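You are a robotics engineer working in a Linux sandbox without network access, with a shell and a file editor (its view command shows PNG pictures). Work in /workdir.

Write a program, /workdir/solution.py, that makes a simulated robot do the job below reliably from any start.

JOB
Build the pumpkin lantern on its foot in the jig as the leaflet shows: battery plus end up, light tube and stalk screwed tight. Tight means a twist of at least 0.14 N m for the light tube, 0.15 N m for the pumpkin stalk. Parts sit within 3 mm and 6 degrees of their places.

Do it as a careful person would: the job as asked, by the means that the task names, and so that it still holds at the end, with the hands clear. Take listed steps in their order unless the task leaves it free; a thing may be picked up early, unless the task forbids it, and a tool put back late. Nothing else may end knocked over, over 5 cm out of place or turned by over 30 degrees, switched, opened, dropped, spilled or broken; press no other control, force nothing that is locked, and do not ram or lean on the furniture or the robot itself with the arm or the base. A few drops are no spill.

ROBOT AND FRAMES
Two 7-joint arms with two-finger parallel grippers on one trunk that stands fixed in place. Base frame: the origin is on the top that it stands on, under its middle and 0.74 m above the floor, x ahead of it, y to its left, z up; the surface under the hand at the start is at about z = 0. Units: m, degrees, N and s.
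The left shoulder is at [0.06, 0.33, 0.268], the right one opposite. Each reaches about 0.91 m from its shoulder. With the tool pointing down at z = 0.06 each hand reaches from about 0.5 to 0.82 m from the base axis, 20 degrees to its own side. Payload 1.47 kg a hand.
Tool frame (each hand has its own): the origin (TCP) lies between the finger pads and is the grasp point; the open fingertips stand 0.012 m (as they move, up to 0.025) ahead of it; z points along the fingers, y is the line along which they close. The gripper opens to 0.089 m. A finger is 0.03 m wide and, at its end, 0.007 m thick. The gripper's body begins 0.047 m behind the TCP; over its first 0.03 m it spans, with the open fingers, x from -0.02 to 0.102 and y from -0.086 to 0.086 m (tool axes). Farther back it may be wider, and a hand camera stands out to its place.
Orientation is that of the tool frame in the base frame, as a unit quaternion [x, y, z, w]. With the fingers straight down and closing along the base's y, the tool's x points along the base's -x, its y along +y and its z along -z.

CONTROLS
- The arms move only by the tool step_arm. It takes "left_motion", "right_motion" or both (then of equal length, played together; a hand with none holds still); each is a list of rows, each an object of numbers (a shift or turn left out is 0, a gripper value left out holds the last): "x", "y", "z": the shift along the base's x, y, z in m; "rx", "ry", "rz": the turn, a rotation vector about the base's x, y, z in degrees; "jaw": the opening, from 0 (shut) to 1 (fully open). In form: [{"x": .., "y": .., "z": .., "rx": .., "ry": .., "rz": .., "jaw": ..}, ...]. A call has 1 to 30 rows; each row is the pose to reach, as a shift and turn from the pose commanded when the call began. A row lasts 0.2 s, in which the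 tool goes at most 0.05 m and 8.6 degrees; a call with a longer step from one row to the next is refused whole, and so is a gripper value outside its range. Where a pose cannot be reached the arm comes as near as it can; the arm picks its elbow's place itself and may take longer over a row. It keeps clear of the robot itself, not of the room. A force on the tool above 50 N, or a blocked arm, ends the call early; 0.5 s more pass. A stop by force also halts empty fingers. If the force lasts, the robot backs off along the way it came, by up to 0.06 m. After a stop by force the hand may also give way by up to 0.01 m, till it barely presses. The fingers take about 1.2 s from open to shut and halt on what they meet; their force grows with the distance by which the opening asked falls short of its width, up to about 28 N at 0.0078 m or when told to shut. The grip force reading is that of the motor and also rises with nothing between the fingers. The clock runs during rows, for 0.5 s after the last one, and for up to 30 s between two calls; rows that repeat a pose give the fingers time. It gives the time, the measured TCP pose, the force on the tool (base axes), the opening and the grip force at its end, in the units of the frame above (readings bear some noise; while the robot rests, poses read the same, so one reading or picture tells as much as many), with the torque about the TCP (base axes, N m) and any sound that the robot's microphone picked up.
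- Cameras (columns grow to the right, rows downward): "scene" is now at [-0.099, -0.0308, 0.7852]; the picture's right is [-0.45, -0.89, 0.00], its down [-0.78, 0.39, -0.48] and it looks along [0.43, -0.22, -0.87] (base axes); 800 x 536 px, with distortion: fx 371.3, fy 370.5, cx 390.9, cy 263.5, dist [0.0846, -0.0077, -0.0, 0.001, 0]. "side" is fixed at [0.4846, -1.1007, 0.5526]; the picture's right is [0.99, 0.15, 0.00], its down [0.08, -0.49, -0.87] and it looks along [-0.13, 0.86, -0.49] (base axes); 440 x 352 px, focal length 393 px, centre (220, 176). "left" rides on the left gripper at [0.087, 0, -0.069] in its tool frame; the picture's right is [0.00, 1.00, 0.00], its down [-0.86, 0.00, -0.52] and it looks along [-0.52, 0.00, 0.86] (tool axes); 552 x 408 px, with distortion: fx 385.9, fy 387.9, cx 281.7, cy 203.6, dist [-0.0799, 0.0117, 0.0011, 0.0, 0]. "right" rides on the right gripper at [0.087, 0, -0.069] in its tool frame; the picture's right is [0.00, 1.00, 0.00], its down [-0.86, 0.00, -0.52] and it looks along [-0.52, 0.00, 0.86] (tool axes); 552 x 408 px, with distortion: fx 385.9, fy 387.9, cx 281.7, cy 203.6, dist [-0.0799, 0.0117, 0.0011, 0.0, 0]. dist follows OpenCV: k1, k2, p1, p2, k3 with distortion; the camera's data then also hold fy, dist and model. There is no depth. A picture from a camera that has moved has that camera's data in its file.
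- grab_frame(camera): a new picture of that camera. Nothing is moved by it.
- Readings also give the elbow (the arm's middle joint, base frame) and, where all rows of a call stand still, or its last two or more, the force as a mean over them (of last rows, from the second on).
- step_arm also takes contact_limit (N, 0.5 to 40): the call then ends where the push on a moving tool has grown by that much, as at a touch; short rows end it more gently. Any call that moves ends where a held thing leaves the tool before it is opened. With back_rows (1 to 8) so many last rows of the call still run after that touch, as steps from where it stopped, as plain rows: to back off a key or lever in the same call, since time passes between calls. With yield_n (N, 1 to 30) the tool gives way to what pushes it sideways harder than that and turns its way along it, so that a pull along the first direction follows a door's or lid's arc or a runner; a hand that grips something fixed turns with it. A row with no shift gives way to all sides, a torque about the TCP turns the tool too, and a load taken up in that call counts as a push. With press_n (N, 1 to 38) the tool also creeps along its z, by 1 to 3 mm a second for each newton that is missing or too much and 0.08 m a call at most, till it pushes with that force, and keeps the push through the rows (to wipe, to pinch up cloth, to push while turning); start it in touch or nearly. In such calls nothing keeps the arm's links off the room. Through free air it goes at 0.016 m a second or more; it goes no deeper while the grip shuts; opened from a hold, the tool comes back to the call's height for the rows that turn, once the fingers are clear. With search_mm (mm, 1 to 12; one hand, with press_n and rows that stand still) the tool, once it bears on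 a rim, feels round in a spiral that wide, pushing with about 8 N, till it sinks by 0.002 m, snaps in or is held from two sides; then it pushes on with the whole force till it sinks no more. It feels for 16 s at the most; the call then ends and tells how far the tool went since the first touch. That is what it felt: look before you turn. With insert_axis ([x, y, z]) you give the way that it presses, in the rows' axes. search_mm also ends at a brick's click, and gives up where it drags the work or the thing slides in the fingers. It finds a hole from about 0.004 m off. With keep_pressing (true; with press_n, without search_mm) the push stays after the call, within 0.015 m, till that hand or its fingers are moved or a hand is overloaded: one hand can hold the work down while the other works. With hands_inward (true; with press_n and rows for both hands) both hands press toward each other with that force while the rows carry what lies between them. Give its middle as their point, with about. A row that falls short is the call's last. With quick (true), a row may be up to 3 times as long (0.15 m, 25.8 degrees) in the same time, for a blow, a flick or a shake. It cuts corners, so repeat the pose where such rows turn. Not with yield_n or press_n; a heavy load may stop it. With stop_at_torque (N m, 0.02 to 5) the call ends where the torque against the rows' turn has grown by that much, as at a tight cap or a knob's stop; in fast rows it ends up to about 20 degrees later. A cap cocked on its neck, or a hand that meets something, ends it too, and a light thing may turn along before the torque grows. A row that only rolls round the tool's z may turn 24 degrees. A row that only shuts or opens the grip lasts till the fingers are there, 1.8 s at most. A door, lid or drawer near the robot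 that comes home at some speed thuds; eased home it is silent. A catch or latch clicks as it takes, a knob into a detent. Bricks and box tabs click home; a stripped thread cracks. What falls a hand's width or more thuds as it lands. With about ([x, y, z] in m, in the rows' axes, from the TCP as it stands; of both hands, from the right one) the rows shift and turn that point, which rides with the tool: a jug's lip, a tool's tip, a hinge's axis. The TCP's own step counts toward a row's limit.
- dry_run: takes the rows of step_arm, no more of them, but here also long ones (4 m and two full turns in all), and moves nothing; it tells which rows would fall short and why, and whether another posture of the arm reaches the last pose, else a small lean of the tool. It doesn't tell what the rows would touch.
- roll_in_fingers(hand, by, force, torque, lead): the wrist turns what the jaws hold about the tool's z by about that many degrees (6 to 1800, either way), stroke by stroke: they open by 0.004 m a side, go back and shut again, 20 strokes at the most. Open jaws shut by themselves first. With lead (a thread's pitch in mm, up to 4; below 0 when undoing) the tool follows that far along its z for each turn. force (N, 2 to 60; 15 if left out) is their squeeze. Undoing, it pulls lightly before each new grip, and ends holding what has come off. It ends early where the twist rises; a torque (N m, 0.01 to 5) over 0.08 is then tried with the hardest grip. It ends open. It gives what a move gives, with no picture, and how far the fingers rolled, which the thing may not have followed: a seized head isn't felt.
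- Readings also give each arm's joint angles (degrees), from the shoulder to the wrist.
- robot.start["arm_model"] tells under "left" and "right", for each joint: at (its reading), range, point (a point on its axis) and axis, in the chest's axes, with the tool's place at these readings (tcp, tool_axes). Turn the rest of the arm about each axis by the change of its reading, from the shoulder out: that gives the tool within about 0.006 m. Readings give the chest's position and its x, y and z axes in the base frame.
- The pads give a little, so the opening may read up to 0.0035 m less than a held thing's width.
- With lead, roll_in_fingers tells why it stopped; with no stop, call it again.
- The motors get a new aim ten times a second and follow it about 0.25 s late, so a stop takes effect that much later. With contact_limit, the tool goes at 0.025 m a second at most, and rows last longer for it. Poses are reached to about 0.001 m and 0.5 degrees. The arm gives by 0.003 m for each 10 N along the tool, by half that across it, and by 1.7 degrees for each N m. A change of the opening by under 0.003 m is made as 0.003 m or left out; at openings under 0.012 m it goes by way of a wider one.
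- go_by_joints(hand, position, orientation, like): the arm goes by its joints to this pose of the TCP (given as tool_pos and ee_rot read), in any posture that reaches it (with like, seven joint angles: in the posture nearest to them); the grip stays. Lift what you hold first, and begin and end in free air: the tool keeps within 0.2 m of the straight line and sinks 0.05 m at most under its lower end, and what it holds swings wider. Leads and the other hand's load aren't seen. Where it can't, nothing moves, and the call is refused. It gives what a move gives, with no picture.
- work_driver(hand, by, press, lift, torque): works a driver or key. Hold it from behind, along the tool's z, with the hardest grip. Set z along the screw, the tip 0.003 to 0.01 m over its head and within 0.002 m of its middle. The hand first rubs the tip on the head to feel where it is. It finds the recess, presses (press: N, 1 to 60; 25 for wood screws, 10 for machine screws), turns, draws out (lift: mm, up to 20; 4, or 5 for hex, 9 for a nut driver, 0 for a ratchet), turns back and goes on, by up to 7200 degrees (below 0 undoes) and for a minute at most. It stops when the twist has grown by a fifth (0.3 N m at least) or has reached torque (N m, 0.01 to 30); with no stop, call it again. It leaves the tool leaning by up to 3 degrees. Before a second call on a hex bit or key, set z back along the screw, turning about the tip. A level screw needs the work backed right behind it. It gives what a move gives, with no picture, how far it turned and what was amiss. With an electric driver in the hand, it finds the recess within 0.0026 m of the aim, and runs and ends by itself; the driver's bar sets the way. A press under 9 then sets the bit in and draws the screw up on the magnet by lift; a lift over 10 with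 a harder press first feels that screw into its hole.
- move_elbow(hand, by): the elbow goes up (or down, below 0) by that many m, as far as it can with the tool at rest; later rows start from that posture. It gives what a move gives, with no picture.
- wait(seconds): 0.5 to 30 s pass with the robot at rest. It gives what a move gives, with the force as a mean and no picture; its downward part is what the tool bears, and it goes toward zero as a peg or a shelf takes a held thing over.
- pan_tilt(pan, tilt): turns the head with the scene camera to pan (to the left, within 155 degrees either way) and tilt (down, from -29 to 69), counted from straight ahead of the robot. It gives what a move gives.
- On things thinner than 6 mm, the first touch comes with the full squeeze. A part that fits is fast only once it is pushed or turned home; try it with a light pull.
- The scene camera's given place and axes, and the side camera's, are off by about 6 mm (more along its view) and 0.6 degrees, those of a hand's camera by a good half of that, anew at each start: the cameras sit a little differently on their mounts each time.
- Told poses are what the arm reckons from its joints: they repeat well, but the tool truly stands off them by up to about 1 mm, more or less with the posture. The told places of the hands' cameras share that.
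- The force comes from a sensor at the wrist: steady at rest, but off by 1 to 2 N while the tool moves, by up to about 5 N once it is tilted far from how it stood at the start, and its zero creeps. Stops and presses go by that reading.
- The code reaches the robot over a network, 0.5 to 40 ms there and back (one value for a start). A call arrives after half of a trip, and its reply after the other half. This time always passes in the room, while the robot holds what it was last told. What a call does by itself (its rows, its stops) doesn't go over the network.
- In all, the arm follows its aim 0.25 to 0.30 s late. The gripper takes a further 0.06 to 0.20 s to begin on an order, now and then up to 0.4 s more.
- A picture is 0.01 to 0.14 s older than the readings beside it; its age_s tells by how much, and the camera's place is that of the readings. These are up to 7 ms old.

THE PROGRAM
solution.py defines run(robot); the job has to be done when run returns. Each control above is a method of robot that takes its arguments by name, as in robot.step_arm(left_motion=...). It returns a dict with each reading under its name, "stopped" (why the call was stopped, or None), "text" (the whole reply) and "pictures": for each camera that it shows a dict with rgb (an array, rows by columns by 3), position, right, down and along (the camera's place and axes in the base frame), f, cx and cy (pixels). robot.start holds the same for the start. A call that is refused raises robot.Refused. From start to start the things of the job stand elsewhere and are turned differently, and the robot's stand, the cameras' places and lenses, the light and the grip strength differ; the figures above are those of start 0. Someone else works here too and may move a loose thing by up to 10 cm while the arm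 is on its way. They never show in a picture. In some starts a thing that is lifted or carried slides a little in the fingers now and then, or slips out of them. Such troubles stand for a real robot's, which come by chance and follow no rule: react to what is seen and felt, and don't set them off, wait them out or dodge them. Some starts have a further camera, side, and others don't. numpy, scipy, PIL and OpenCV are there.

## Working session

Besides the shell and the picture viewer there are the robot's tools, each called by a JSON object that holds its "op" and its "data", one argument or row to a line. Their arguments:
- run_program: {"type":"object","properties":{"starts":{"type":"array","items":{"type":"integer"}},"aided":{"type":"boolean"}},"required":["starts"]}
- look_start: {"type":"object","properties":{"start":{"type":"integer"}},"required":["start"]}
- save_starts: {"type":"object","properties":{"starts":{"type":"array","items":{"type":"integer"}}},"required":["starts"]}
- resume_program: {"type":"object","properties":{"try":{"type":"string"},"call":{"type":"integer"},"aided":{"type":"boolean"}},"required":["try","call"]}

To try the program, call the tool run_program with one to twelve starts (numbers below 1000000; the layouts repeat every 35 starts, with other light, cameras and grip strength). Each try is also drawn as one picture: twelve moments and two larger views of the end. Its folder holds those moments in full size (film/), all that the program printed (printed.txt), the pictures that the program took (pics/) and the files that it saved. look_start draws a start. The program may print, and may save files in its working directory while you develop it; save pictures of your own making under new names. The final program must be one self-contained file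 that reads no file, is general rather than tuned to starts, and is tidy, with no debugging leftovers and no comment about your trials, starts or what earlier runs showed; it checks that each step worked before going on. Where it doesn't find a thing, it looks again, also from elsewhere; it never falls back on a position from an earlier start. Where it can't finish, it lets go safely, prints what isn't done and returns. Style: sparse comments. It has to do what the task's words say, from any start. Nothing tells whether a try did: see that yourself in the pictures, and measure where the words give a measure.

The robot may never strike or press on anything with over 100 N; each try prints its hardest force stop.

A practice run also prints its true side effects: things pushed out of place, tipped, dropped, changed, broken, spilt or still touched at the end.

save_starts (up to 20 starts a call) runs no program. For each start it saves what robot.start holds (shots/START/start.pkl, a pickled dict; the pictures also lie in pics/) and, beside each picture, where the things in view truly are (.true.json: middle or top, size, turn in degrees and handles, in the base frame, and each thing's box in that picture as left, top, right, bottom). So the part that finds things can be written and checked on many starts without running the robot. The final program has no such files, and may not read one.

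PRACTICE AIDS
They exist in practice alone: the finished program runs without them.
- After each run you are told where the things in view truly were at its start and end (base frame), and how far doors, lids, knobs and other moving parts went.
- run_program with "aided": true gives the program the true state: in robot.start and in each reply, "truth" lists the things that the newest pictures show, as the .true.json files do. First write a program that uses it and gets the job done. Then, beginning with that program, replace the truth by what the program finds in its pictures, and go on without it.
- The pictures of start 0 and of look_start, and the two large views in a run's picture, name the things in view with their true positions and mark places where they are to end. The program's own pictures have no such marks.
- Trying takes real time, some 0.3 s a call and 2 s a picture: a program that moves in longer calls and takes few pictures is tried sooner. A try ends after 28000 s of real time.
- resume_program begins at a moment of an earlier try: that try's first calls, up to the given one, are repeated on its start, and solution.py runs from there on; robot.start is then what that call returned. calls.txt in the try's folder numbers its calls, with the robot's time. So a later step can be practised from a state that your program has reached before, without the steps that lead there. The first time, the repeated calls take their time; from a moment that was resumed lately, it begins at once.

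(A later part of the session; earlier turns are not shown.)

```bash
cd /workdir/dev; cat g_scene.py
```

```text
from f_rig import *
#<<<


# ---------------------------------------------------------------- knowing the table

class Scene(Rig):
    """Finds the leaflet, the foot and the parts, and keeps track of them."""

    def __init__(self, robot):
        super().__init__(robot)
        self.leaflet, self.foot, self.in_vain, self.doubts = None, {}, [], []
        self.cells = np.stack(np.meshgrid(np.arange(-0.1, 0.85, 0.004), np.arange(-0.7, 0.7, 0.004), [0.018]), -1)[:, :, 0]
        self.votes = np.zeros(self.cells.shape[:2])

    def set_leaflet(self, pose):
        self.leaflet = flat(*pose)
        self.solids["leaflet"] = apply(self.leaflet, leaflet_points())
        # The wall behind it runs square to the foot, and nearly so to the leaflet.
        backs = [T[:3, 1] for T in self.foot.values()] or [turn(EZ, a) @ self.leaflet[:3, 1] for a in (-5, 5)]
        self.walls = [(EX, -0.3)] + [(-back, -back @ self.leaflet[:3, 3] - 0.085) for back in backs]

    def asides(self, hand, spot):
        """Each (joints, tool pose, opening) in which this arm leaves room for the other one's work at a spot, the best first."""
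        arm, here = self.arms[hand], self.joints(hand)
        q = np.radians([[a, b, 0, c, 0, 180 - b - c, np.degrees(here[6])]
                        for a in range(-120, 51, 10) for b, c in ((-50, 145), (-38, 135), (-22, 128))])
        q = np.vstack([q, here])
        tools, top = arm.tool(q), [*spot[:2], 0.45]
        work = np.vstack([np.linspace([*spot[:2], 0.05], top, 9), np.linspace(top, self.arms[OTHER[hand]].shoulder + 0.25 * EZ, 9)])
        body = np.hstack([arm.spheres(arm.links(q))[:, arm.link >= 2], tools[:, None, :3, 3] + np.outer([0, 0.05, 0.1], EZ)])
        room = cKDTree(work).query(body)[0]
        cost = np.exp(-room / 0.09).sum(1) + 15 * np.maximum(0.25 - room.min(1), 0) + 0.15 * np.abs(q - here).max(1)
        clear = (self.space(hand, other=self.folded(OTHER[hand])).slack(q) >= 0) & (abs(tools[:, 1, 3]) < 0.62)
        cost[-1] += -0.15 if clear[-1] and tools[-1, 2, 3] > 0.24 else 9
        clear[-1] = True
        return [(q[i], tools[i], self.width(hand)) for i in np.argsort(cost) if clear[i]]

    def folded(self, hand):
        q = np.radians([-30.0, -38, 0, 135, 0, 83, 0])
        return q, self.arms[hand].tool(q)[0], OPEN

    def make_room(self, hand, spot):
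        """Takes the other arm out of the way of this hand's work at a spot."""
        other = OTHER[hand]
        for q, tool, _ in self.asides(other, spot)[:5]:
            if np.abs(q - self.joints(other)).max() < 0.02 or self.travel(other, tool, q):
                return

    def view(self, hand, target, choices, past=0.0):
        """A picture from the best (distance, azimuth, slant, cost) that can be reached, or None.

        Aimed past the target, the picture shows it clear of the fingers."""
        goals = [self.view_pose(hand, target + past * heading(c[1]), *c[:3]) for c in choices]
        if self.go(hand, goals, [c[3] for c in choices]) is None:
            return None
        return self.picture(hand)

    def settle(self):
        """Finds the leaflet and the foot, and sets each hand's camera right on the foot."""
        pic = self.picture("scene")
        pose, contrast = find_leaflet(pic)
        for pan, tilt in ((0, 45), (35, 50), (-35, 50)):
            if contrast < 0.05:
                self.call("pan_tilt", pan=pan, tilt=tilt)
                pic = self.picture("scene")
                pose, contrast = find_leaflet(pic)
        if contrast < 0.04:
            raise Trouble("the leaflet was not found")
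        self.set_leaflet(pose)
        spot = apply(self.leaflet, (0, -0.3, 0))
        foot, score = find_foot(pic, spot, 0.16)
        spot = foot[:3, 3] if score > 0.15 else spot
        for hand in self.by_distance(spot):
            self.make_room(hand, spot)
            spot = self.calibrate(hand, spot)
        ahead = bearing(self.leaflet[:3, 1])
        pic = self.view(hand, apply(self.leaflet, (0, -0.03, 0.11)),
                        [(d, ahead + a, s, abs(a) / 30 + abs(s - 50) / 20) for d in (0.42, 0.48)
                         for a in (-30, -15, 0, 15, 30) for s in (35, 50, 60)])
        better, contrast = find_leaflet(pic, pose) if pic else (None, 0)
        self.set_leaflet(better if contrast > 0.04 else pose)

    def by_distance(self, spot):
        return sorted(HANDS, key=lambda h: np.linalg.norm(self.tool(h)[:2, 3] - spot[:2]))

    def by_shoulder(self, spot):
        return sorted(HANDS, key=lambda h: np.linalg.norm(self.arms[h].shoulder - spot))

    def foot_views(self, hand, spot, ways):
        """Pictures of the foot from about these (azimuth off the arm's line, slant)."""
        out = bearing(spot - self.arms[hand].shoulder)
        pics = [self.view(hand, spot, [(d, out + azimuth + a, slant + s, abs(a) / 20 - s / 10 + 10 * d)
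                                       for d in (0.23, 0.27, 0.31, 0.35) for a in (-40, -20, 0, 20, 40) for s in (0, -12)])
                for azimuth, slant in ways]
        return [pic for pic in pics if pic]

    def calibrate(self, hand, spot):
        out = bearing(spot - self.arms[hand].shoulder)
        for distance in (0.24, 0.32, 0.42):
            pic = self.view(hand, spot, [(distance, out + a, s, abs(a) / 90) for a in range(-90, 91, 30) for s in (10, 25)])
            foot, score = find_foot(pic, spot, distance / 2) if pic else (None, 0)
            if score > 0.15:
                break
        else:
            raise Trouble("the foot was not found")
        pics = [pic] + self.foot_views(hand, foot[:3, 3], ((0, 45), (-90, 30), (180, 20), (90, 30)))
        foot, mount, share = fit_foot(pics, foot, True)
        log("cal", hand, len(pics), round(share, 2), mount[:3, 3] * 1000, np.degrees(rotvec(mount[:3, :3])), foot[:3, 3] * 1000, bearing(foot[:3, 0]))  # DBG
        if share < 0.4:
            raise Trouble("the foot could not be measured")
        foot = foot @ flat(0, 0, 60 * np.round(wrap(bearing(self.leaflet[:3, 0]) - bearing(foot[:3, 0])) / 60))
        self.foot[hand], self.mount[hand], self.lens = foot, mount, pic
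        self.solids["foot"] = apply(foot, np.vstack([
            lathe([(20, r) for r in range(5, 66, 6)], 60).reshape(-1, 3), lathe([(10, 63), (32, 11)], 60).reshape(-1, 3)]))
        self.observe([pic])
        return foot[:3, 3]

    def remeasure_foot(self):
        """The foot has some play in the jig."""
        for hand in self.by_distance(self.foot["left"][:3, 3]):
            self.make_room(hand, self.foot[hand][:3, 3])
            pics = self.foot_views(hand, self.foot[hand][:3, 3], ((-90, 25), (90, 25)))
            for pic in pics:
                self.screen(pic)
            foot, _, share = fit_foot(pics, self.foot[hand]) if pics else (None, None, 0)
            if pics: log("foot", hand, len(pics), round(share, 2), (inv(self.foot[hand]) @ foot)[:3, 3] * 1000, bearing((inv(self.foot[hand]) @ foot)[:3, 0]))  # DBG
            if share > 0.6:
                self.foot[hand] = foot

    def screen(self, pic, but=()):
        """Enters the leaflet, the assembled parts and those in the hands in a picture, once."""
        if pic.fixed is not None:
            return
        slope = BOARD[3] - BOARD[0]
        face = frame(BOARD[0], axes(np.cross(EX, slope), EX))
        block_boxes(pic, self.leaflet @ face, np.array([[[-0.004, -0.003, -0.12], [0.424, np.linalg.norm(slope) + 0.008, -0.004]]]))
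        pic.fixed = pic.hidden
        for foot in self.foot.values():
            block(pic, apply(foot, [0.032 * EZ]), SOCKET.mask(pic, foot))
        poses = [(t, t.pose) for t in self.things if t.placed] + [(t, self.tool(h) @ t.pose) for h, t in self.held.items() if t]
        for thing, T in poses:
            if thing not in but:
                mask = thing.kind.shape.mask(pic, T)
                block(pic, apply(T, thing.kind.centre[None]), mask)
                pic.parts[thing.kind.name] = pic.parts.get(thing.kind.name, 0) | grown(mask, 7)

    def on_table(self, points):
        x, y, _ = apply(inv(self.leaflet), points).T
        return (abs(x) < 0.72) & (y > -0.76) & (y < 0.16) & (points[:, 0] > -0.12) & (self.reach(points) < 0.86)

    def reach(self, points):
        return np.min([np.linalg.norm((points - arm.shoulder)[:, :2], axis=1) for arm in self.arms.values()], axis=0)

    def credit(self, thing):
        """How well a loose part fits its pictures, less what speaks against it: lying off the top, or a grip in vain."""
        height = apply(thing.pose, thing.kind.hull)[:, 2].min()
        misses = sum(kind is thing.kind and gap(T, thing.pose)[0] < 0.008 and angle(T[:3, 2], thing.pose[:3, 2]) < 20
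                     for kind, T in self.in_vain)
        return thing.quality - 4 * np.clip(height - 0.005, 0, 0.02) - 0.08 * misses

    def observe(self, pics):
        """Brings the list of loose parts up to date with these pictures."""
        for pic in pics:
            self.screen(pic)
        taken = [np.zeros_like(pic.hidden) for pic in pics]

        def claim(thing):
            for pic, mask in zip(pics, taken):
                mask |= grown(thing.kind.shape.mask(pic, thing.pose), 7)

        for thing in [t for t in self.things if not t.placed]:
            if agreement(thing.kind, pics, [thing.pose])[0][0] > 0.45:
                better = refit(thing.kind, pics, thing.pose)
                if self.credit(better) < 0.86:
                    other = locate(thing.kind, pics, pics[0].project(thing.centre()), self.rng, self.credit, True)
                    if not any(t is not thing and t.kind is thing.kind and np.linalg.norm(t.centre() - other.centre()) < 0.015
                               for t in self.things):
                        better = max(better, other, key=self.credit)
                if better.quality > thing.kind.least and np.linalg.norm(better.centre() - thing.centre()) < 0.025:
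                    if len(pics) > 1 or better.quality * better.shown > 0.9 * thing.quality * thing.shown:
                        thing.pose, thing.quality, thing.shown = better.pose, better.quality, better.shown
                elif agreement(thing.kind, pics, [thing.pose])[1][0] < 0.5 or len(pics) > 1 and thing.quality < 0.6:
                    close = np.linalg.norm(pics[0].pose[:3, 3] - thing.centre()) < 0.37
                    if close or thing.quality < 0.6:
                        self.things.remove(thing)
                        continue
                    thing.quality -= 0.2
            claim(thing)
        for kind in KINDS:
            if sum(t.kind is kind and t.placed for t in self.things) < kind.count:
                for k, pic in enumerate(pics):
                    self.discover(kind, pics[k:] + pics[:k], taken[k], claim)
        self.things.sort(key=lambda t: -t.placed - t.quality * t.shown)
        self.things = [t for i, t in enumerate(self.things) if t.placed or not any(
            u.kind is t.kind and np.linalg.norm(u.centre() - t.centre()) < 0.02 for u in self.things[:i])]
        for pic, mask in zip(pics, taken):
            self.map_wood(pic, mask)

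    def discover(self, kind, pics, taken, claim):
        pic = pics[0]
        name, depth = kind.mark
        missing = sum(t.kind is kind for t in self.things) < kind.count
        patches = (unexplained(pic, kind) > 0) & (missing | (pic.hidden == 0))
        for _ in range(10):
            free = closed(patches & (taken == 0), 3)
            _, labels, stats, _ = cv2.connectedComponentsWithStats(free)
            inner = cv2.distanceTransform(free, cv2.DIST_L2, 3)
            pixel = np.array(cv2.minMaxLoc(cv2.GaussianBlur(inner, (0, 0), 2))[3])
            spot = pic.on_plane([pixel], 0.015)
            scale = pic.focal[0] / np.linalg.norm(spot - pic.pose[:3, 3])
            if inner.max() < 2:
                return
            patch = labels == labels[pixel[1], pixel[0]]
            area = stats[labels[pixel[1], pixel[0]], cv2.CC_STAT_AREA] / (kind.radius * scale) ** 2
            if self.on_table(spot)[0] and inner.max() > depth * scale and 0.08 < area < 7 * kind.count:
                thing = locate(kind, [without(p, kind, self.things) for p in pics], pixel, self.rng, self.credit, missing)
                mask = kind.shape.mask(pic, thing.pose)
                halo = grown(mask, 17) > grown(mask, 7)
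                spill = colour(pic, name)[halo & ((pic.hidden | taken) == 0)].sum() / max(halo.sum(), 1)
                if thing.quality > kind.least and thing.shown > (0.4 if kind is LOBE else 0.6) and (kind is LOBE or spill < 0.12):
                    self.things.append(thing)
                    claim(thing)
                    if taken[pixel[1], pixel[0]]:
                        continue
                elif missing:
                    self.doubts.append((kind, spot[0], abs(np.log(area))))
            y, x = np.ogrid[:pic.size[1], :pic.size[0]]
            patches &= ~(patch & ((np.hypot(x - pixel[0], y - pixel[1]) < 0.7 * kind.radius * scale) | (area > 7 * kind.count)))

    def map_wood(self, pic, taken):
        """Racks and holders: the places that look wooden from all sides."""
        px = pic.project(self.cells)
        clear = pic.inside(px, 2) & (sample(pic.hidden | taken, px) == 0)
        wood = cv2.morphologyEx(colour(pic, "wood"), cv2.MORPH_OPEN, np.ones((3, 3), np.uint8))
        wood = sample(closed(wood, 11), px) > 0
        self.votes += clear * np.where(wood, 1, -2)
        tops = self.cells[self.votes > 0]
        self.solids["wood"] = np.vstack([tops, tops * [1, 1, 0.5]])

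    def survey(self, found, slants):
        """Looks over the table, each time where least was seen, until found() is true."""
        cells = apply(self.leaflet, [(x, y, 0.01) for x in np.arange(-0.6, 0.61, 0.04) for y in np.arange(-0.66, 0.05, 0.04)
                                     if abs(x) > 0.22 or y < -0.1])
        cells = cells[(cells[:, 0] > -0.1) & (np.linalg.norm(cells, axis=1) > 0.06)]
        targets = cells[spread(cells, 0.11)]
        need = np.exp(-(np.linalg.norm(cells - self.foot["left"][:3, 3], axis=1) / 0.6) ** 4)
        for hand in sorted(HANDS, key=lambda h: abs(self.tool(h)[1, 3])):
            if found():
                return
            self.make_room(hand, 0.35 * EX)
            shoulder = self.arms[hand].shoulder
            goals = np.array([self.view_pose(hand, t, 0.43 - slants[0] / 500, bearing(t - shoulder) + a, s)
                              for t in targets if t[1] * shoulder[1] > -0.04 for a in range(0, 360, 60) for s in slants])
            local = [apply(inv(T @ self.camera[hand]), cells) for T in goals]
            shown = np.array([self.lens.inside(self.lens.lens(p) + [0, 25], 55) * np.minimum(1, 0.5 / abs(p[:, 2])) ** 2
                              for p in local]) * np.where(cells[:, 1] * shoulder[1] > -0.02, 1, 0.25)
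            for _ in range(6):
                gain = shown @ need
                best = [i for i in np.argsort(-gain)[:90] if gain[i] > 14]
                chosen = self.go(hand, goals[best], -6 * np.log(gain[best])) if best and not found() else None
                if chosen is None:
                    break
                pic = self.picture(hand)
                self.observe([pic])
                px = pic.project(cells)
                need *= 1 - pic.inside(px, 30) * np.where(sample(pic.hidden, px) > 0, 0.3, 0.95)

    def inspect(self, hand, spot, azimuth, nearest=0.23):
        """A close picture of a spot, from about 60 degrees off this azimuth."""
        self.make_room(hand, spot)
        choices = [(nearest + d, azimuth + a, s, abs(abs(a) - 60) / 60 + abs(s - 28) / 20 + 8 * d)
                   for d in (0, 0.06, 0.13) for a in range(-180, 180, 30) for s in (15, 28, 45)]
        solids = cKDTree(np.vstack([self.solids["mast"], self.solids["leaflet"]]
                                   + [apply(t.pose, t.kind.points) for t in self.things if t.placed]))
        eyes = np.array([(self.view_pose(hand, spot + 0.025 * heading(c[1]), *c[:3]) @ self.camera[hand])[:3, 3] for c in choices])
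        sight = solids.query(np.linspace(spot, eyes, 30)[3:], distance_upper_bound=0.05)[0].min(0)
        pic = self.view(hand, spot, [(*c[:3], c[3] + 150 * max(0.035 - s, 0)) for c, s in zip(choices, sight)], 0.025)
        if pic is None:
            self.things = [t for t in self.things if t.placed or np.linalg.norm(t.centre() - spot) > 0.01]
            raise Trouble(f"the {hand} hand cannot get a close look")
        self.observe([pic])
        return pic

    def look_for(self, kind, spot):
        """Looks at a spot from up to three sides for a missing part, which may lie there in any way."""
        hand = self.by_shoulder(spot)[0]
        below = np.vstack([spot * [1, 1, 0], self.solids["foot"]] + [apply(t.pose, t.kind.points) for t in self.things if t.placed])
        spot = np.r_[spot[:2], 0.01 + below[np.linalg.norm((below - spot)[:, :2], axis=1) < 0.04, 2].max()]
        known, pics = self.loose(kind), []
        while len(pics) < 3 and not any(t not in known and np.linalg.norm(t.centre() - spot) < 0.3 for t in self.loose(kind)):
            azimuth = bearing(pics[0].pose[:3, 2]) + 60 * (len(pics) - 1) if pics else self.rng.uniform(0, 360)
            pics.insert(0, self.inspect(hand, spot, azimuth, 0.29))
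            if len(pics) > 1:
                self.observe(pics[:2])
        log("look_for", kind.name, spot, len(pics), [(t.centre(), round(t.quality, 2)) for t in self.loose(kind)])  # DBG

    def loose(self, kind):
        return [t for t in self.things if t.kind is kind and not t.placed]

    def find(self, kind):
        """Makes sure that a loose part of this kind is known."""
        if self.lost:
            lost, self.lost = self.lost, None
            self.attempt(self.look_for, *lost)
        for slants in ((5, 22), (25, 40)):
            self.doubts.clear()
            self.survey(lambda: self.loose(kind), slants)
            spots = [self.foot["left"][:3, 3]] + [d[1] for d in sorted(self.doubts, key=lambda d: d[2]) if d[0] is kind]
            spots = [p for i, p in enumerate(spots) if all(np.linalg.norm(p - q) > 0.06 for q in spots[:i])]
            for spot in spots[:4]:
                if not self.loose(kind):
                    self.attempt(self.look_for, kind, spot)
        if not self.loose(kind):
            raise Trouble(f"no loose {kind.name} was found")
```

```bash
cd /workdir/dev; cat e_parts.py
```

```text
from d_see import *
#<<<


# ---------------------------------------------------------------- the parts

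def lathe(profile, n=24, flutes=0.0):
    a = np.linspace(0, 2 * np.pi, n, endpoint=False)
    ring = np.column_stack([np.cos(a), np.sin(a), 0 * a]) * (1 + flutes * np.cos(7 * a))[:, None]
    return np.array([r * ring + z * EZ for z, r in profile]) / 1000


def lobe_lofts():
    """The origin lies midway between the tabs, z runs along them and x points to the belly."""
    table = np.array([[0, 25.6, 8.2, 9.4, 30.0], [0.35, 23.2, 8.5, 8.8, 28.0], [0.62, 18.5, 7.6, 8.7, 23.9],
                      [0.84, 11.6, 7.6, 6.5, 18.8], [1, 1.1, 4.7, 6.4, 11.6]])
    table = np.vstack([table[:0:-1] * [-1, 1, 1, 1, 1], table])
    u = np.linspace(-1, 1, 19)
    u = (u + np.sin(u * np.pi / 2)) / 2
    middle, outer, inner, half = CubicSpline(table[:, 0], table[:, 1:])(u).T[..., None]
    a = np.linspace(0, 2 * np.pi, 20, endpoint=False)
    x = middle + np.where(np.cos(a) > 0, outer, inner) * np.cos(a)
    body = np.stack([x, half * np.sin(a), 42.6 * u[:, None] + 0 * x], -1)
    tab = np.array([[[i * (4.0 - cut), j * (6.0 - cut), z] for i, j in ((1, -1), (1, 1), (-1, 1), (-1, -1))]
                    for z, cut in ((42.6, 0), (53.8, 0), (56, 1.5))])
    return [body / 1000, tab / 1000, tab[::-1] * [1, 1, -1] / 1000]


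def leaf_lofts():
    side = np.array([[10, 3.1], [12.5, 8], [16.2, 12.3], [22.5, 15.8], [28.7, 16.2], [35, 13.8], [43.3, 8.1], [51.7, 0.2]])
    rim = np.vstack([side * [1, -1], side[::-1]])
    return [lathe([(0, 11), (8, 11)]), np.array([np.column_stack([rim, np.full(len(rim), z)]) for z in (0, 2)]) / 1000]


class Kind:
    """Shape and colours of a part. Paint lists (up to this z, colour); downs are its ways of resting."""

    def __init__(self, name, lofts, paint, mark, tint, downs, symmetry, count=1, least=0.45):
        self.name, self.shape, self.paint, self.symmetry, self.count = name, Shape(lofts), paint, symmetry, count
        self.mark, self.tint, self.least = mark, np.array(tint, np.float32), least
        self.points, self.normals = self.shape.surface(0.004)
        self.hull = self.points[spread(self.points, 0.013)]
        self.centre = self.points.mean(0)
        self.radius = np.linalg.norm(self.points - self.centre, axis=1).max()
        self.probes = spread(self.points, self.radius / 7)
        self.rests = []
        for down in downs:
            R = axes(-np.array(down, float), EY).T
            self.rests.append(frame(-(R @ self.centre) * [1, 1, 0] - (self.shape.vertices @ R[2]).min() * EZ, R))

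    def outline(self, pic, T):
        """The outer contour and the near side of the line between two colours."""
        points, normal = self.shape.outline(pic, T)
        if len(self.paint) > 1:
            z = next(top for top, name in self.paint if name)
            out = np.array([heading(a) for a in range(0, 360, 10)])
            out = out[out @ unit(apply(inv(T), pic.pose[:3, 3]) - z * EZ) > 0.25]
            ring = out * self.shape.vertices[0, 0] + z * EZ
            if len(ring):
                px, across = edge_normals(pic, T, ring, np.cross(EZ, out))
                across *= np.sign(((pic.project(apply(T, ring + 1e-3 * EZ)) - px) * across).sum(1))[:, None]
                points, normal = np.vstack([points, ring[pic.inside(px, 4)]]), np.vstack([normal, across[pic.inside(px, 4)]])
        return points, normal

    def colours(self, points):
        """For each colour, which of these points have it."""
        band = np.searchsorted([top for top, _ in self.paint], points[:, 2])
        return [(name, band == k) for k, (_, name) in enumerate(self.paint) if name]


BATTERY = Kind("battery", [lathe([(0, 7), (33.5, 7), (48.8, 7), (48.9, 2.7), (50.5, 2.7)])],
               [(0.0005, None), (0.0335, "blue"), (0.0475, "gold"), (1, None)], ("blue", 0.002), (0.7, 0, -0.7), [-EZ, EX, EZ], 0, least=0.35)
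TUBE = Kind("light tube", [lathe([(0, 16.5), (16, 16.5), (16.1, 16), (97.5, 16), (99.5, 14), (99.6, 3.9), (133, 3.9)])],
            [(0.016, "black"), (0.1, "cream"), (1, None)], ("cream", 0.008), (0, 0, 0), [EX, -EZ], 0)
LOBE = Kind("lobe", lobe_lofts(), [(1, "orange")], ("orange", 0.008), (1, -1.3, 0), [(1, 0, 0.19), (-0.6, 0.8, 0), -EX], 360, 6)
CROWN = Kind("crown", [lathe([(0, 43.6), (8, 43.6), (14.4, 38.6), (14.5, 13), (24.4, 13)], 40)],
             [(1, "green")], ("green", 0.012), (-0.6, 1.2, -0.6), [-EZ, EZ, (0.36, 0, 1)], 0)
LEAF = Kind("leaf", leaf_lofts(), [(1, "lime")], ("lime", 0.005), (0, 1, -1.3), [-EZ, (0.147, 0, 1)], 360)
STALK = Kind("stalk", [lathe([(0, 13.5), (3, 13.5), (8, 12.2), (16, 11.25), (24, 11), (32, 11.4)], 28, 0.065)],
             [(1, "brown")], ("brown", 0.006), (1, 0, -1), [-EZ, (1, 0, 0.07), EZ], 360 / 7, least=0.6)
KINDS = (LOBE, CROWN, LEAF, TUBE, STALK, BATTERY)
SOCKET = Shape([lathe([(18, 10), (32, 10)])])


class Thing:
    """A part at a pose, which is in the tool frame while a hand holds it."""

    def __init__(self, kind, pose, quality=0.0):
        self.kind, self.pose, self.quality = kind, pose, quality
        self.shown, self.placed, self.grasp, self.misses, self.pushed, self.berth = 0.0, False, None, 0, [], 0.003

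    def centre(self):
        return apply(self.pose, self.kind.centre)


def soft(pic, name):
    if ("soft", name) not in pic.cache:
        pic.cache["soft", name] = cv2.GaussianBlur(colour(pic, name), (0, 0), 1.0)
    return pic.cache["soft", name]


def unexplained(pic, kind):
    """The mask of this kind's colour, without the robot, the leaflet and the assembled parts of that kind."""
    return colour(pic, kind.mark[0]) * (pic.fixed | pic.parts.get(kind.name, 0) == 0)


def contrast(pic, kind):
    """The picture with one more channel in which this kind stands out."""
    if kind not in pic.cache:
        f = light(pic)
        pic.cache[kind] = np.dstack([f ** 0.6, 3 * (f @ kind.tint) / (f.sum(2) + 0.25)])
    return pic.cache[kind]


def cover_depth(pic, kind):
    """The picture's depth together with look-alikes, and the racks and lobes behind which a smaller part may lie."""
    if ("cover", kind) not in pic.cache:
        depth = np.where(pic.parts.get(kind.name, 0), np.float32(0), pic.depth)
        for name, height in [("orange", 0.04)] * (kind is not LOBE) + [("wood", 0.02)] * (kind not in (LOBE, BATTERY)):
            y, x = np.nonzero(cv2.morphologyEx(colour(pic, name), cv2.MORPH_OPEN, np.ones((7, 7), np.uint8)))
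            if len(x):
                far = np.linalg.norm(pic.on_plane(np.column_stack([x, y]), height) - pic.pose[:3, 3], axis=1)
                depth[y, x] = np.minimum(depth[y, x], far)
        pic.cache["cover", kind] = depth
    return pic.cache["cover", kind]


def agreement(kind, pics, poses):
    """For many poses: the share of the near side that is in view, the share of that in the right colour, and its area."""
    poses = np.asarray(poses)
    points, normals = kind.points[kind.probes], kind.normals[kind.probes]
    right, seen, near, area = np.zeros((4, len(poses)))
    for pic in pics:
        T = (inv(pic.pose) @ poses).transpose(0, 2, 1)
        local = points @ T[:, :3, :3] + T[:, 3:, :3]
        px = pic.lens(local)
        facing = np.maximum(-((normals @ T[:, :3, :3]) * unit(local)).sum(2), 0)
        clear = pic.inside(px) & (sample(cover_depth(pic, kind), px) > np.linalg.norm(local, axis=2)) & (local[..., 2] > 0.02)
        area += (facing * clear).mean(1) / len(pics)
        for name, which in kind.colours(points):
            weight = np.minimum(3 * facing[:, which], 1) / np.sqrt(which.sum())
            right += (weight * clear[:, which] * sample(soft(pic, name), px[:, which])).sum(1)
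            seen += (weight * clear[:, which]).sum(1)
            near += weight.sum(1)
    return seen / (near + 1e-6), right / (seen + 1e-6), area


def likeness(kind, pics, poses):
    seen, right, _ = agreement(kind, pics, poses)
    return seen * right + 0.6 * (1 - seen)


def support(kind, pics, poses):
    """Unlike the likeness, this grows with the area that a pose explains."""
    _, right, area = agreement(kind, pics, poses)
    return 3 * area * (2 * right - 1)


def moved(T, about, d):
    """The pose after a small motion d that is given in the frame about."""
    return about @ twist(d) @ inv(about) @ T


def shaken(kind, pics, T, about, sigma, rng, rounds=4, judge=likeness):
    """The pose near T whose colours agree best, by a narrowing random search."""
    mean, sigma = np.zeros(6), np.asarray(sigma, float)
    width = sigma
    for _ in range(rounds):
        d = mean + rng.normal(size=(250, 6)) * width
        steps = np.tile(np.eye(4), (len(d), 1, 1))
        steps[:, :3, :3], steps[:, :3, 3] = Rotation.from_rotvec(d[:, 3:]).as_matrix(), d[:, :3]
        score = judge(kind, pics, about @ steps @ inv(about) @ T) - 0.003 * ((d / sigma) ** 2).sum(1)
        best = d[np.argsort(-score)[:20]]
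        mean, width = best.mean(0), best.std(0) + 0.05 * sigma
    return moved(T, about, mean)


def fit(kind, pics, T, about, sigma, reaches=(8, 5, 3, 2, 1.5)):
    """Lays the outline on the pictures' edges; sigma is the freedom in the frame about. Gives a Thing.

    The pose is that of the first picture's hand; the other hand may see it a little shifted."""
    total, start, sigma = np.zeros(9), T, np.r_[sigma, [0.001] * 3]

    def poses(d):
        pose = moved(start, about, d[:6])
        return {pic: pose if pic.hand == pics[0].hand else shifted(pose, d[6:]) for pic in pics}

    for reach in reaches:
        seen, count = [], 0
        for pic, T in poses(total).items():
            points, normal = kind.outline(pic, T)
            if not len(points):
                continue
            px = pic.project(apply(T, points))
            clear = sample(cover_depth(pic, kind), px + normal) > np.linalg.norm(apply(T, points) - pic.pose[:3, 3], axis=1) + 0.002
            offset, strength = find_edges(contrast(pic, kind), px, normal, reach)
            good = strength > 0.04
            for name, which in kind.colours(points):
                if len(kind.paint) == 1:
                    rough, fall = find_edges(soft(pic, name), px[which], normal[which], reach + 1.5)
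                    good[which] &= fall > 0.15
                    offset[which] = rough if reach > 3 else offset[which]
            count += clear.sum()
            seen.append((pic, *[v[good & clear] for v in (points, normal, px + offset[:, None] * normal)]))
        if sum(len(s[1]) for s in seen) < 8:
            return Thing(kind, start)

        def residuals(x):
            pose = poses(total + x)
            return np.concatenate([((pic.project(apply(pose[pic], points)) - at) * normal).sum(1) for pic, points, normal, at in seen])

        x, left = solve(residuals, sigma, total, max(0.4, reach / 3))
        total = total + x
    T = moved(start, about, total[:6])
    shown, right, _ = agreement(kind, pics, [T])
    thing = Thing(kind, T, np.exp(-(left / 1.2) ** 2).sum() / count * min(1, right[0] / 0.8))
    thing.shown = shown[0]
    return thing


def freedom(kind, T, views):
    """How far a part at rest may differ from the pose T, in the base's axes."""
    askew = min(abs(angle(T[:3, 2], EZ) - angle(rest[:3, 2], EZ)) for rest in kind.rests) > 3
    spin = 0.3 if kind.symmetry or askew or abs(T[2, 2]) < 0.9 else 1e-4
    lean = (0.12 if views > 1 else 0.03) if kind is LOBE or askew else 0.01 if abs(T[2, 2]) < 0.9 else 0.002
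    return np.array([0.01, 0.01, 0.008 if views > 1 else 0.002, lean, lean, spin])


def refit(kind, pics, T):
    thing = fit(kind, pics, T, frame(apply(T, kind.centre)), freedom(kind, T, len(pics)))
    sunk = -apply(thing.pose, kind.shape.vertices)[:, 2].min()
    thing.pose = shifted(thing.pose, np.clip(sunk, 0, 0.002) * EZ)
    return thing


def without(pic, kind, things):
    """The picture in which the well-known parts of this kind count as cover."""
    other = copy.copy(pic)
    other.parts, other.cache = dict(pic.parts), {k: v for k, v in pic.cache.items() if k != ("cover", kind)}
    for thing in things:
        if thing.kind is kind and not thing.placed and thing.quality > 0.65:
            other.parts[kind.name] = other.parts.get(kind.name, 0) | grown(kind.shape.mask(pic, thing.pose), 5)
    return other


def locate(kind, pics, pixel, rng, credit, aloft):
    """The pose that best explains the patch at this pixel of the first picture: a resting one, or one aloft if allowed."""
    ticks = np.linspace(-0.45, 0.45, 5) * kind.radius
    shifts = np.stack(np.meshgrid(ticks, ticks, [0]), -1).reshape(-1, 3)
    guesses = []
    for order, rest in enumerate(kind.rests):
        period = kind.symmetry if abs(rest[2, 2]) > 0.99 else 360
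        for lift in (0, 0.018) if len(pics) > 1 or kind is LOBE else (0,):
            spot = pics[0].on_plane([pixel], apply(rest, kind.centre)[2] + lift)[0]
            poses = np.array([[flat(*spot[:2], yaw, lift) @ rest] * len(shifts) for yaw in np.arange(0, period + 0.1, 15)])
            poses[..., :3, 3] += shifts
            poses = poses.reshape(-1, 4, 4)
            weight = 3 if len(pics) == 1 else 1
            odds = 0.04 * order * weight + 3 * lift * (weight - 1)
            score = likeness(kind, pics, poses) - odds / 3 - lift
            best = poses[score.argmax()]
            guesses.append((score.max(), odds, best))
            long = 0 if kind is LEAF else 2
            opposed = poses[:, :3, long] @ best[:3, long] < -0.7
            if opposed.any():
                guesses.append((score[opposed].max(), odds, poses[opposed][score[opposed].argmax()]))
    guesses.sort(key=lambda g: -g[0])
    found = [(-1, Thing(kind, guesses[0][2]))]
    for score, odds, T in guesses[:6]:
        best = max(f[0] for f in found)
        if score > max(0.5, guesses[0][0] - (0.15 if best > 0.7 else 0.3)) and best < 0.88:
            about, sigma = frame(apply(T, kind.centre)), freedom(kind, T, len(pics))
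            T = shaken(kind, pics, T, about, np.minimum(sigma, [kind.radius / 8] * 3 + [0.12] * 3), rng, 3)
            thing = refit(kind, pics, T)
            found.append((credit(thing) - odds, thing))
    if aloft and len(pics) > 1 and max(f[0] for f in found) < 0.62:
        thing = locate_aloft(kind, pics, pixel, rng)
        if thing.quality > 0.5:
            found.append((credit(thing) - 0.08, thing))
    return max(found, key=lambda f: f[0])[1]


def locate_aloft(kind, pics, pixel, rng):
    """The same at any height and in any attitude, from two pictures."""
    def size(pic):
        return kind.radius * pic.focal[0] / np.linalg.norm(spot + 0.04 * EZ - pic.pose[:3, 3])

    spot = pics[0].on_plane([pixel], 0)[0]
    patch = np.argwhere(unexplained(pics[0], kind))[:, ::-1]
    for _ in range(3):
        pixel = np.vstack([pixel, patch[np.linalg.norm(patch - pixel, axis=1) < size(pics[0])]]).mean(0)
    ray = np.vstack([pics[0].on_plane([pixel], z) for z in np.arange(0.005, 0.18, 0.003)])
    blurred, px = cv2.GaussianBlur(unexplained(pics[1], kind), (0, 0), 0.3 * size(pics[1])), pics[1].project(ray)
    match = sample(blurred, px) * pics[1].inside(px)
    if match.max() < 0.1:
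        return Thing(kind, frame(spot))
    painted = kind.points[dict(kind.colours(kind.points))[kind.mark[0]]].mean(0)
    poses = np.array([frame(ray[match.argmax()] - R @ painted, R) for R in Rotation.random(1500, rng).as_matrix()])
    score, sigma, found = support(kind, pics, poses), np.repeat([kind.radius / 6, 0.25], 3), []
    for _ in range(6):
        T = poses[score.argmax()]
        score[(poses[:, :3, 2] @ T[:3, 2] > 0.85) & ((poses[:, :3, 0] @ T[:3, 0] > 0.8) | (kind.symmetry < 360))] = -9
        T = shaken(kind, pics, T, frame(apply(T, kind.centre)), sigma, rng, 5, support)
        found.append(fit(kind, pics, T, frame(apply(T, kind.centre)), sigma))
    return max(found, key=lambda t: t.quality + 0.1 * t.shown)
```

```bash
cd /workdir/dev; sed -n 1,330p h_hands.py
```

```text
from g_scene import *
#<<<


# ---------------------------------------------------------------- grasps

class Grasp:
    """A tool pose in a part's frame. With a final grasp the part can be assembled."""

    def __init__(self, tips, z, x, width, cost=0.0, final=False):
        R = axes(np.asarray(z, float), np.asarray(x, float))
        self.pose = frame(np.asarray(tips) / 1000 - finger_reach(width / 1000) * R[:, 2], R)
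        self.width, self.cost, self.final = width / 1000, cost, final


def round_grasps(width, ways):
    """Grasps all round a part's z axis: (tilt off the axis, x and z of the fingertips' middle, cost, final)."""
    out = []
    for tilt, x, z, cost, final in ways:
        for yaw in range(0, 360, 20):
            R = turn(EZ, yaw)
            lean = R @ turn(EY, -tilt)
            out.append(Grasp(R @ [x, 0, z], -lean[:, 2], lean[:, 0], width, cost, final))
    return out


def leaning(tilts, reach, z, final):
    """Ways of gripping with the lower corner of the fingers at this height, so far past the axis."""
    return [(t, np.sign(t) * (15 * np.cos(np.radians(t)) - reach), z + 15 * np.sin(np.radians(abs(t))), 1.0, final)
            for t in tilts]


def lying(tilts, reach, z, cost=6.0):
    """Ways of gripping a part on its side, with no corner of the fingers farther than this past the axis."""
    return [(t, np.sign(t) * (reach - 15 * abs(np.cos(np.radians(t)))), z, cost, False) for t in tilts]


def end_grasps(length, reach):
    """Grasps of a round part by its two ends, with a corner of the fingers."""
    return [Grasp(reach * heading(a) + (15 - reach) * heading(a + corner) + length / 2 * EZ, heading(a), heading(a + side), length, 7.0)
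            for a in range(0, 360, 20) for corner in (90, -90) for side in (90, -90)]


def lobe_grasps():
    out = []
    for end in (1, -1):
        out.append(Grasp([6, 0, 44.6 * end], -end * EZ, -EX, 12, final=True))
        for face, tilt in ((1, 0), (1, 20), (1, 40), (1, -12), (-1, 0), (-1, 20)):
            z = turn(EY, end * face * tilt) @ (face * EX)
            inward = np.cross(z, EY) * -end * face
            corner = np.array([face * (9 if face > 0 else 2.5), 0, (45 + max(-tilt, 0) / 8) * end])
            if tilt > 0:
                corner += [0, 0, -end * 1.0]
            for camera in (1, -1):
                out.append(Grasp(corner - 15 * inward, z, camera * inward, 12, 0.3 - 0.3 * camera + abs(tilt) / 100))
        for side in (1, -1):
            for tilt in (0, 25, -25):
                z = turn(EX, tilt) @ (side * EY)
                out.append(Grasp(24 * EX + 7 * z, z, end * EZ, 19.5, 1.5 + abs(tilt) / 6))
            out += [Grasp([0, 3 * side, 60 * end], side * EY, camera * EZ, 8, 3.0) for camera in (1, -1)]
        out.append(Grasp([33, 0, 0], EX, end * EZ, 60, 4.0))
    return out


GRASPS = {
    BATTERY: (round_grasps(14, [(0, 0, 34, 0, True), (90, 5, 10, 0, False), (-90, -5, 10, 0.5, False), (180, 0, 16, 0, False)]
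                           + leaning((20, 40, 55, -20, -35), 6, 30, True) + lying((55, 72, 108, 125, -60, -120), 5.3, 20)
                           + lying((90, -90), 4.5, 44) + lying((90, -90), 4.5, 4))
              + end_grasps(50.5, 4.2)),
    TUBE: (round_grasps(32, [(0, 0, 72, 0, True), (90, 9, 42, 0, False), (-90, -9, 42, 0.3, False), (90, 9, 25, 1, False),
                             (-90, -9, 25, 1, False), (120, 4, 38, 1, False), (-120, -4, 38, 1, False), (60, 4, 30, 1, False),
                             (-60, -4, 30, 1, False), (90, 9, 80, 3, False), (-90, -9, 80, 3, False)]
                        + leaning((35, 55, -35), 8, 65, False) + lying((90, -90), 4.5, 45) + lying((45, 135), 14, 55))
           + round_grasps(7.8, [(90, 4, 119, 9, False), (-90, -4, 119, 9, False)])),
    LOBE: lobe_grasps(),
    CROWN: (round_grasps(26, [(0, 0, 15.7, 0, True)] + leaning((20, 40, -20, -35), 5, 15.7, True))
            + [Grasp(40.4 * heading(a) + 7.5 * EZ, EZ, heading(a + side), 7.5) for a in range(0, 360, 20) for side in (90, -90)]),
    LEAF: (round_grasps(22, [(0, 0, 3, 0, True)] + leaning((20, 40, -20, -35), 4, 2.8, True))
           + [Grasp(corner + 15 * np.sign(t) * turn(EY, 8 + t) @ EX, turn(EY, 8 + t) @ EZ, side * EX, 32, abs(t) / 10)
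              for t, corner in ((0, [35.5, 0, 3.1]), (20, [25, 0, 4.6]), (35, [26, 0, 4.5]), (-20, [31, 0, 3.8]), (-35, [30, 0, 3.9]))
              for side in (1, -1)]),
    STALK: (round_grasps(23, [(0, 0, 13, 0, True)] + leaning((20, -20), 11, 10, False) + lying((45, -40, 65, 90), 9.5, 19, 1.0)
                         + [(135, 0, 11, 6, False), (-135, 0, 11, 6, False)] + lying((115, -65, -90, -115), 9, 18))
            + end_grasps(32, 7))}


UPWARD = [EZ] + [EZ + 0.5 * heading(a) for a in range(0, 360, 60)]


def backed(T, distance):
    return shifted(T, -distance * T[:3, 2])


def partners(thing):
    """The final grasps that a second hand can take of this held part, the roomiest first."""
    first = inv(thing.pose)
    points = np.vstack([apply(backed(first, d), hand_points(thing.grasp.width + 0.012, 0.008)) for d in (0, 0.02)])
    found = []
    for other in GRASPS[thing.kind]:
        if other.final and not other.cost:
            boxes = hand_boxes(other.width + 0.014)
            room = min(box_distance(apply(inv(backed(other.pose, d)), points), boxes).min() for d in (0, 0.03))
            aside = abs(other.pose[:3, 1] @ first[:3, 1])
            if room > 0.004:
                found.append((min(room, 0.008) + 0.01 * aside, other))
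    return [other for _, other in sorted(found, key=lambda f: -f[0])[:2]]


def restings(thing):
    """The poses in which a held part can be set down, the best first. From a small lean it falls upright."""
    kind, found = thing.kind, []
    spins = [flat(0, 0, a) for a in range(0, 360, 360 if kind.symmetry == 360 else 5)] + [frame(R=turn(EX, 180))] * (kind is LOBE)
    tipping = np.degrees(np.arctan2(kind.shape.vertices[0, 0], kind.centre[2]))
    for rest in kind.rests:
        upright = rest[2, 2] > 0.99
        rest = min((rest @ S for S in spins), key=lambda T: (T @ inv(thing.pose))[2, 2])
        along = (rest @ inv(thing.pose))[:3, 2]
        lean = max(angle(along, -EZ) - 63, 0)
        rest = frame(R=turn(np.cross(along, -EZ), lean)) @ rest
        found.append((0 if upright and lean < 0.72 * tipping else angle(along, -EZ) + 1,
                      shifted(rest, -apply(rest, kind.shape.vertices)[:, 2].min() * EZ)))
    return [rest for _, rest in sorted(found, key=lambda f: f[0])]


def serves(thing):
    """Whether the part is held so that it can be assembled."""
    slid = thing.pose @ thing.grasp.pose
    return thing.grasp.final and np.linalg.norm(slid[:3, 3]) < 0.009 and angle(slid[:3, 2], EZ) < 12 and thing.misses < 3


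# ---------------------------------------------------------------- handling

class Hands(Scene):
    """Picks parts up, hands them over and puts them down."""

    tried = ()

    def way_out(self, hand, T, q, near, wide, ways):
        """A straight way from T to free air: its end and the joints there, or None."""
        steps = np.arange(0, 0.241, 0.01)
        for way in ways:
            tools = np.array([shifted(T, d * unit(way)) for d in steps])
            free = np.flatnonzero((wide.hand_slack(tools) >= 0.002) & (steps > 0.015))
            if not len(free):
                continue
            tools = tools[:free[0] + 1]
            room = near.hand_slack(tools)
            if room.min() < min(room[0], 0) - 0.002:
                continue
            joints, good = self.arms[hand].solve(tools, np.tile(q, (len(tools), 1)))
            if good.all() and np.abs(np.diff(joints, axis=0)).max() < 0.15 and wide.slack(joints[-1])[0] >= -0.005:
                return tools[-1], joints[-1]
        return None

    def withdraw(self, hand, skip=(), back=True):
        """Takes the hand straight out into free air, along its own axis or upward."""
        T, q = self.tool(hand), self.joints(hand)
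        wide = self.space(hand)
        if wide.slack(q)[0] >= 0:
            return
        near = self.space(hand, load=None, skip=skip, margin=0.002, floor=0.001)
        ways = [-T[:3, 2], EZ - T[:3, 2], EZ][::1 if back else -1]
        first = shifted(T, 0.035 * ways[0])
        out = self.way_out(hand, T, q, near, wide, ways)
        later = out or self.way_out(hand, first, q, near, wide, UPWARD)
        for goal in [out[0]] if out else [first, later[0] if later else shifted(first, 0.03 * EZ)]:
            reply = self.line(hand, goal, 0.015)
            if reply["stopped"]:
                raise Trouble(f"the {hand} hand stopped on its way out: {reply['stopped']}")

    def plan_pick(self, thing, hands):
        """The cheapest (hand, grasp, its tool pose, opening, pose in free air, joints there) from which the work can go on."""
        kind, pose, options = thing.kind, thing.pose, []
        if kind.symmetry < 360:
            pose = pose @ flat(0, 0, bearing(pose[2, :3]))
        grasps = [g for g in GRASPS[kind] if (pose @ g.pose)[2, 2] < -0.45]
        idle = {hand: self.asides(OTHER[hand], thing.centre())[0] for hand in hands}
        for hand in hands:
            for spare, extra in ((0.014, 0), (0.007, 2)):
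                for width in {g.width for g in grasps}:
                    group = [g for g in grasps if g.width == width]
                    tools = np.array([pose @ g.pose for g in group])
                    costs = np.array([extra + g.cost * (2 if thing.grasp else 1) + 1.5 * (not g.final) + (angle(T[:3, 2], -EZ) / 35) ** 2
                                      + 3 * sum(h == hand and gap(T, U)[0] < 0.02 and gap(T, U)[1] < 30 for h, U in self.tried)
                                      for g, T in zip(group, tools)])
                    near = self.space(hand, width + spare, None, (thing,), idle[hand], margin=thing.berth, floor=0.0005)
                    costs += 60 * np.maximum(0.01 - near.near_hand(tools, near.points, np.zeros(len(near.points))), 0)
                    options += [(cost, hand, group[i], width + spare, q, near) for cost, i, q in self.ranked(hand, tools, near, costs)]
                if sum(o[1] == hand for o in options) > 30:
                    break
        options.sort(key=lambda o: o[0] + 3 * np.linalg.norm(thing.centre() - self.arms[o[1]].shoulder))
        wide = {(hand, opening): self.space(hand, opening, None, other=idle[hand]) for hand, opening in {(o[1], o[3]) for o in options}}
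        for _, hand, grasp, opening, q, near in options[:40]:
            T = pose @ grasp.pose
            if near.hand_slack([backed(T, d) for d in (0.012, 0.024, 0.035)]).min() >= -0.001:
                out = self.way_out(hand, backed(T, 0.035), q, near, wide[hand, opening], [-T[:3, 2]] + UPWARD)
                if out:
                    return (hand, grasp, T, opening, *out)
        return None

    def close_in(self, hand, goal, limit=8):
        """The last stretch to a grasp, ending at a touch."""
        reply = self.line(hand, goal, 0.005, contact_limit=limit)
        if reply["stopped"] and gap(self.tool(hand), goal)[0] > 0.0025:
            raise Trouble(f"the {hand} hand met something: {reply['stopped']}")

    def grip(self, hand, grasp):
        got, width = self.jaw(hand, 0), grasp.width
        log("grip", hand, got, self.state[hand + "_gripper_force"])  # DBG
        if not width - 0.0055 < got < width + (0.003 if grasp.final else 0.005):
            self.jaw(hand, max(got, width) + 0.01)
            raise Trouble(f"the {hand} hand closed to {got * 1000:.0f} mm, not {width * 1000:.0f} mm")

    def hold(self, hand, thing, pose, grasp, goal):
        """Notes that this hand, sent to the goal, has gripped the part at this pose; the pads centre it."""
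        to_tool = inv(self.tool(hand))
        thing.pose, thing.grasp = shifted(to_tool @ pose, -(to_tool @ goal)[1, 3] * EY), grasp
        thing.misses, thing.berth, self.tried, self.held[hand] = 0, 0.003, [], thing

    def pick(self, thing, plan):
        """Looks at a loose part, picks it up and gives the hand."""
        kind = thing.kind
        hand = plan[0] if plan else self.by_shoulder(thing.centre())[thing.misses // 2 % 2]
        thing.misses += 1
        pics = [self.inspect(hand, thing.centre(), bearing(-plan[2][:3, 0]) if plan else 100 * thing.misses)]
        for _ in range(3):
            if thing not in self.things:
                self.lost = (kind, thing.centre()) if len(pics) > 1 else None
                raise Trouble(f"the {kind.name} is not where it was")
            plan = self.plan_pick(thing, [hand])
            if plan is None and len(pics) == 1:
                pics.append(self.inspect(hand, thing.centre(), bearing(pics[0].pose[:3, 2])))
                self.observe(pics[::-1])
                continue
            if plan is None or self.cover(thing) and thing.misses < 3:
                break
            _, grasp, planned, opening, above, q = plan
            self.tried = [*self.tried, (hand, planned)]
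            self.make_room(hand, thing.centre())
            self.jaw(hand, opening)
            if not self.travel(hand, above, q):
                continue
            if self.line(hand, backed(planned, 0.035))["stopped"]:
                raise Trouble(f"the {hand} hand met something over the {kind.name}")
            pics = [self.picture(hand), pics[0]]
            self.observe(pics)
            LOG.append(("pick", self.state["t"], kind, [bare(p) for p in pics], thing.pose, None, None, None))  # DBG
            if thing in self.things:
                goal = self.nearest_grasp(thing, grasp, planned)
                distance, degrees = gap(goal, planned)
                near = self.space(hand, opening, None, (thing,), margin=0.001, floor=0)
                log("pick", kind.name, hand, f"q{thing.quality:.2f} d{distance * 1000:.1f} a{degrees:.1f} tilt{angle(goal[:3, 2], -EZ):.0f} w{grasp.width}", grasp.final, thing.centre(), near.hand_slack([goal, backed(goal, 0.015)]) * 1000, self.versus(thing))  # DBG
                if distance < 0.012 and degrees < 15 and near.hand_slack([goal, backed(goal, 0.015)]).min() >= 0:
                    self.line(hand, backed(goal, 0.025))
                    self.in_vain.append((kind, thing.pose))
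                    thing.berth = min(thing.berth + 0.002, 0.007)
                    self.close_in(hand, goal)
                    self.things.remove(thing)
                    self.lost = kind, thing.centre()
                    self.grip(hand, grasp)
                    self.in_vain, self.lost = [], None
                    self.hold(hand, thing, thing.pose, grasp, goal)
                    self.withdraw(hand, back=False)
                    return hand
            self.withdraw(hand)
        if plan is None:
            thing.berth = max(thing.berth - 0.001, 0.0015)
            if thing.misses > 1 and not self.plan_pick(thing, HANDS):
                self.nudge(thing)
        raise Trouble(f"no way was found to grip the {kind.name}")

    def nearest_grasp(self, thing, grasp, planned):
        """The grasp on the part as it is seen now, with the part's frame turned so that it is nearest to the plan."""
        wanted = planned @ inv(grasp.pose)
        if thing.kind is LOBE:
            turns = [np.eye(4), frame(R=turn(EX, 180))]
        elif thing.kind is LEAF:
            turns = [np.eye(4)]
        else:
            turns = [flat(0, 0, bearing(thing.pose[:3, :3].T @ wanted[:3, 0]))]
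        same = min((thing.pose @ T for T in turns), key=lambda T: gap(T, wanted)[1])
        if thing.kind is not STALK:
            thing.pose = same
        return same @ grasp.pose

    def measure(self, pics, holder):
        """The part that the holder has, as the pictures show it. It may have slid and swung between the pads."""
        thing, tool = self.held[holder], self.tool(holder)
        kind, pads = thing.kind, backed(tool, 0.008 - finger_reach(thing.grasp.width))
        for pic in pics:
            self.screen(pic, [thing])
        sigma = np.array([0.004, 0.0012, 0.004, 0.02, 0.12, 0.15 if kind in (LEAF, STALK) else 0.03])
        sigma += 0 if pics[0].hand == holder else np.repeat([0.001, 0.01], 3)
        seen = fit(kind, pics, tool @ thing.pose, pads, sigma)
        if seen.quality < 0.75:
            guess = tool @ thing.pose
            if not thing.grasp.final:
                sigma[3] = 0.12
                seen = max(seen, fit(kind, pics, guess, pads, sigma), key=lambda t: t.quality)
            starts = [([pic], guess) for pic in pics]
            if len(pics) > 1:
                slides = np.stack(np.meshgrid(np.linspace(-0.012, 0.012, 7), 0, np.linspace(-0.012, 0.02, 9), 0,
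                                              np.radians(np.arange(-84, 85, 6)), 0), -1).reshape(-1, 6)
                poses = np.array([moved(guess, pads, d) for d in slides])
                starts.insert(0, (pics, poses[np.argmax(likeness(kind, pics, poses) - 0.002 * np.linalg.norm(slides / sigma, axis=1))]))
            for some, T in starts:
                if seen.quality < 0.75:
                    other = fit(kind, some, shaken(kind, some, T, pads, sigma * [0.5, 0.5, 0.5, 0.5, 0.5, 1], self.rng), pads, sigma)
                    other = other if some == pics else fit(kind, pics, other.pose, pads, sigma)
                    seen = other if other.quality > seen.quality + (0.03 if some == pics else 0.1) else seen
        d = inv(pads) @ seen.pose @ inv(tool @ thing.pose) @ pads  # DBG
        LOG.append(("held", self.state["t"], kind, [bare(p) for p in pics], seen.pose, pads, tool @ thing.pose, sigma))  # DBG
        log("held", kind.name, holder, [p.hand[0] for p in pics], f"q{seen.quality:.2f} s{seen.shown:.2f}", d[:3, 3] * 1000, np.degrees(rotvec(d[:3, :3])), self.versus(seen))  # DBG
        return seen

    def side_view(self, hand):
        """The other hand's picture of what this hand holds, if it can get one."""
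        thing = self.held[hand]
        centre = apply(self.tool(hand), thing.centre())
        across, leaflet = bearing(self.tool(hand)[:3, 1]), bearing(self.leaflet[:3, 3] - centre)
        aside = 70 * (thing.kind is LEAF)
        pic = self.view(OTHER[hand], centre, [
            (d, across + a, s, abs(abs(wrap(a, 180)) - aside) / 25 + abs(s - 65) / 20 + 8 * d + 2 * (abs(wrap(across + a - leaflet)) < 45)
             + self.rng.uniform(0, 2 * thing.misses))
            for d in (0.24, 0.3, 0.37) for a in range(0, 360, 20) for s in (45, 60, 75)])
        self.make_room(hand, centre)
        return [pic] if pic else []

    def examine(self, hand):
        """Measures how the part lies in the hand, in doubt with both cameras."""
```

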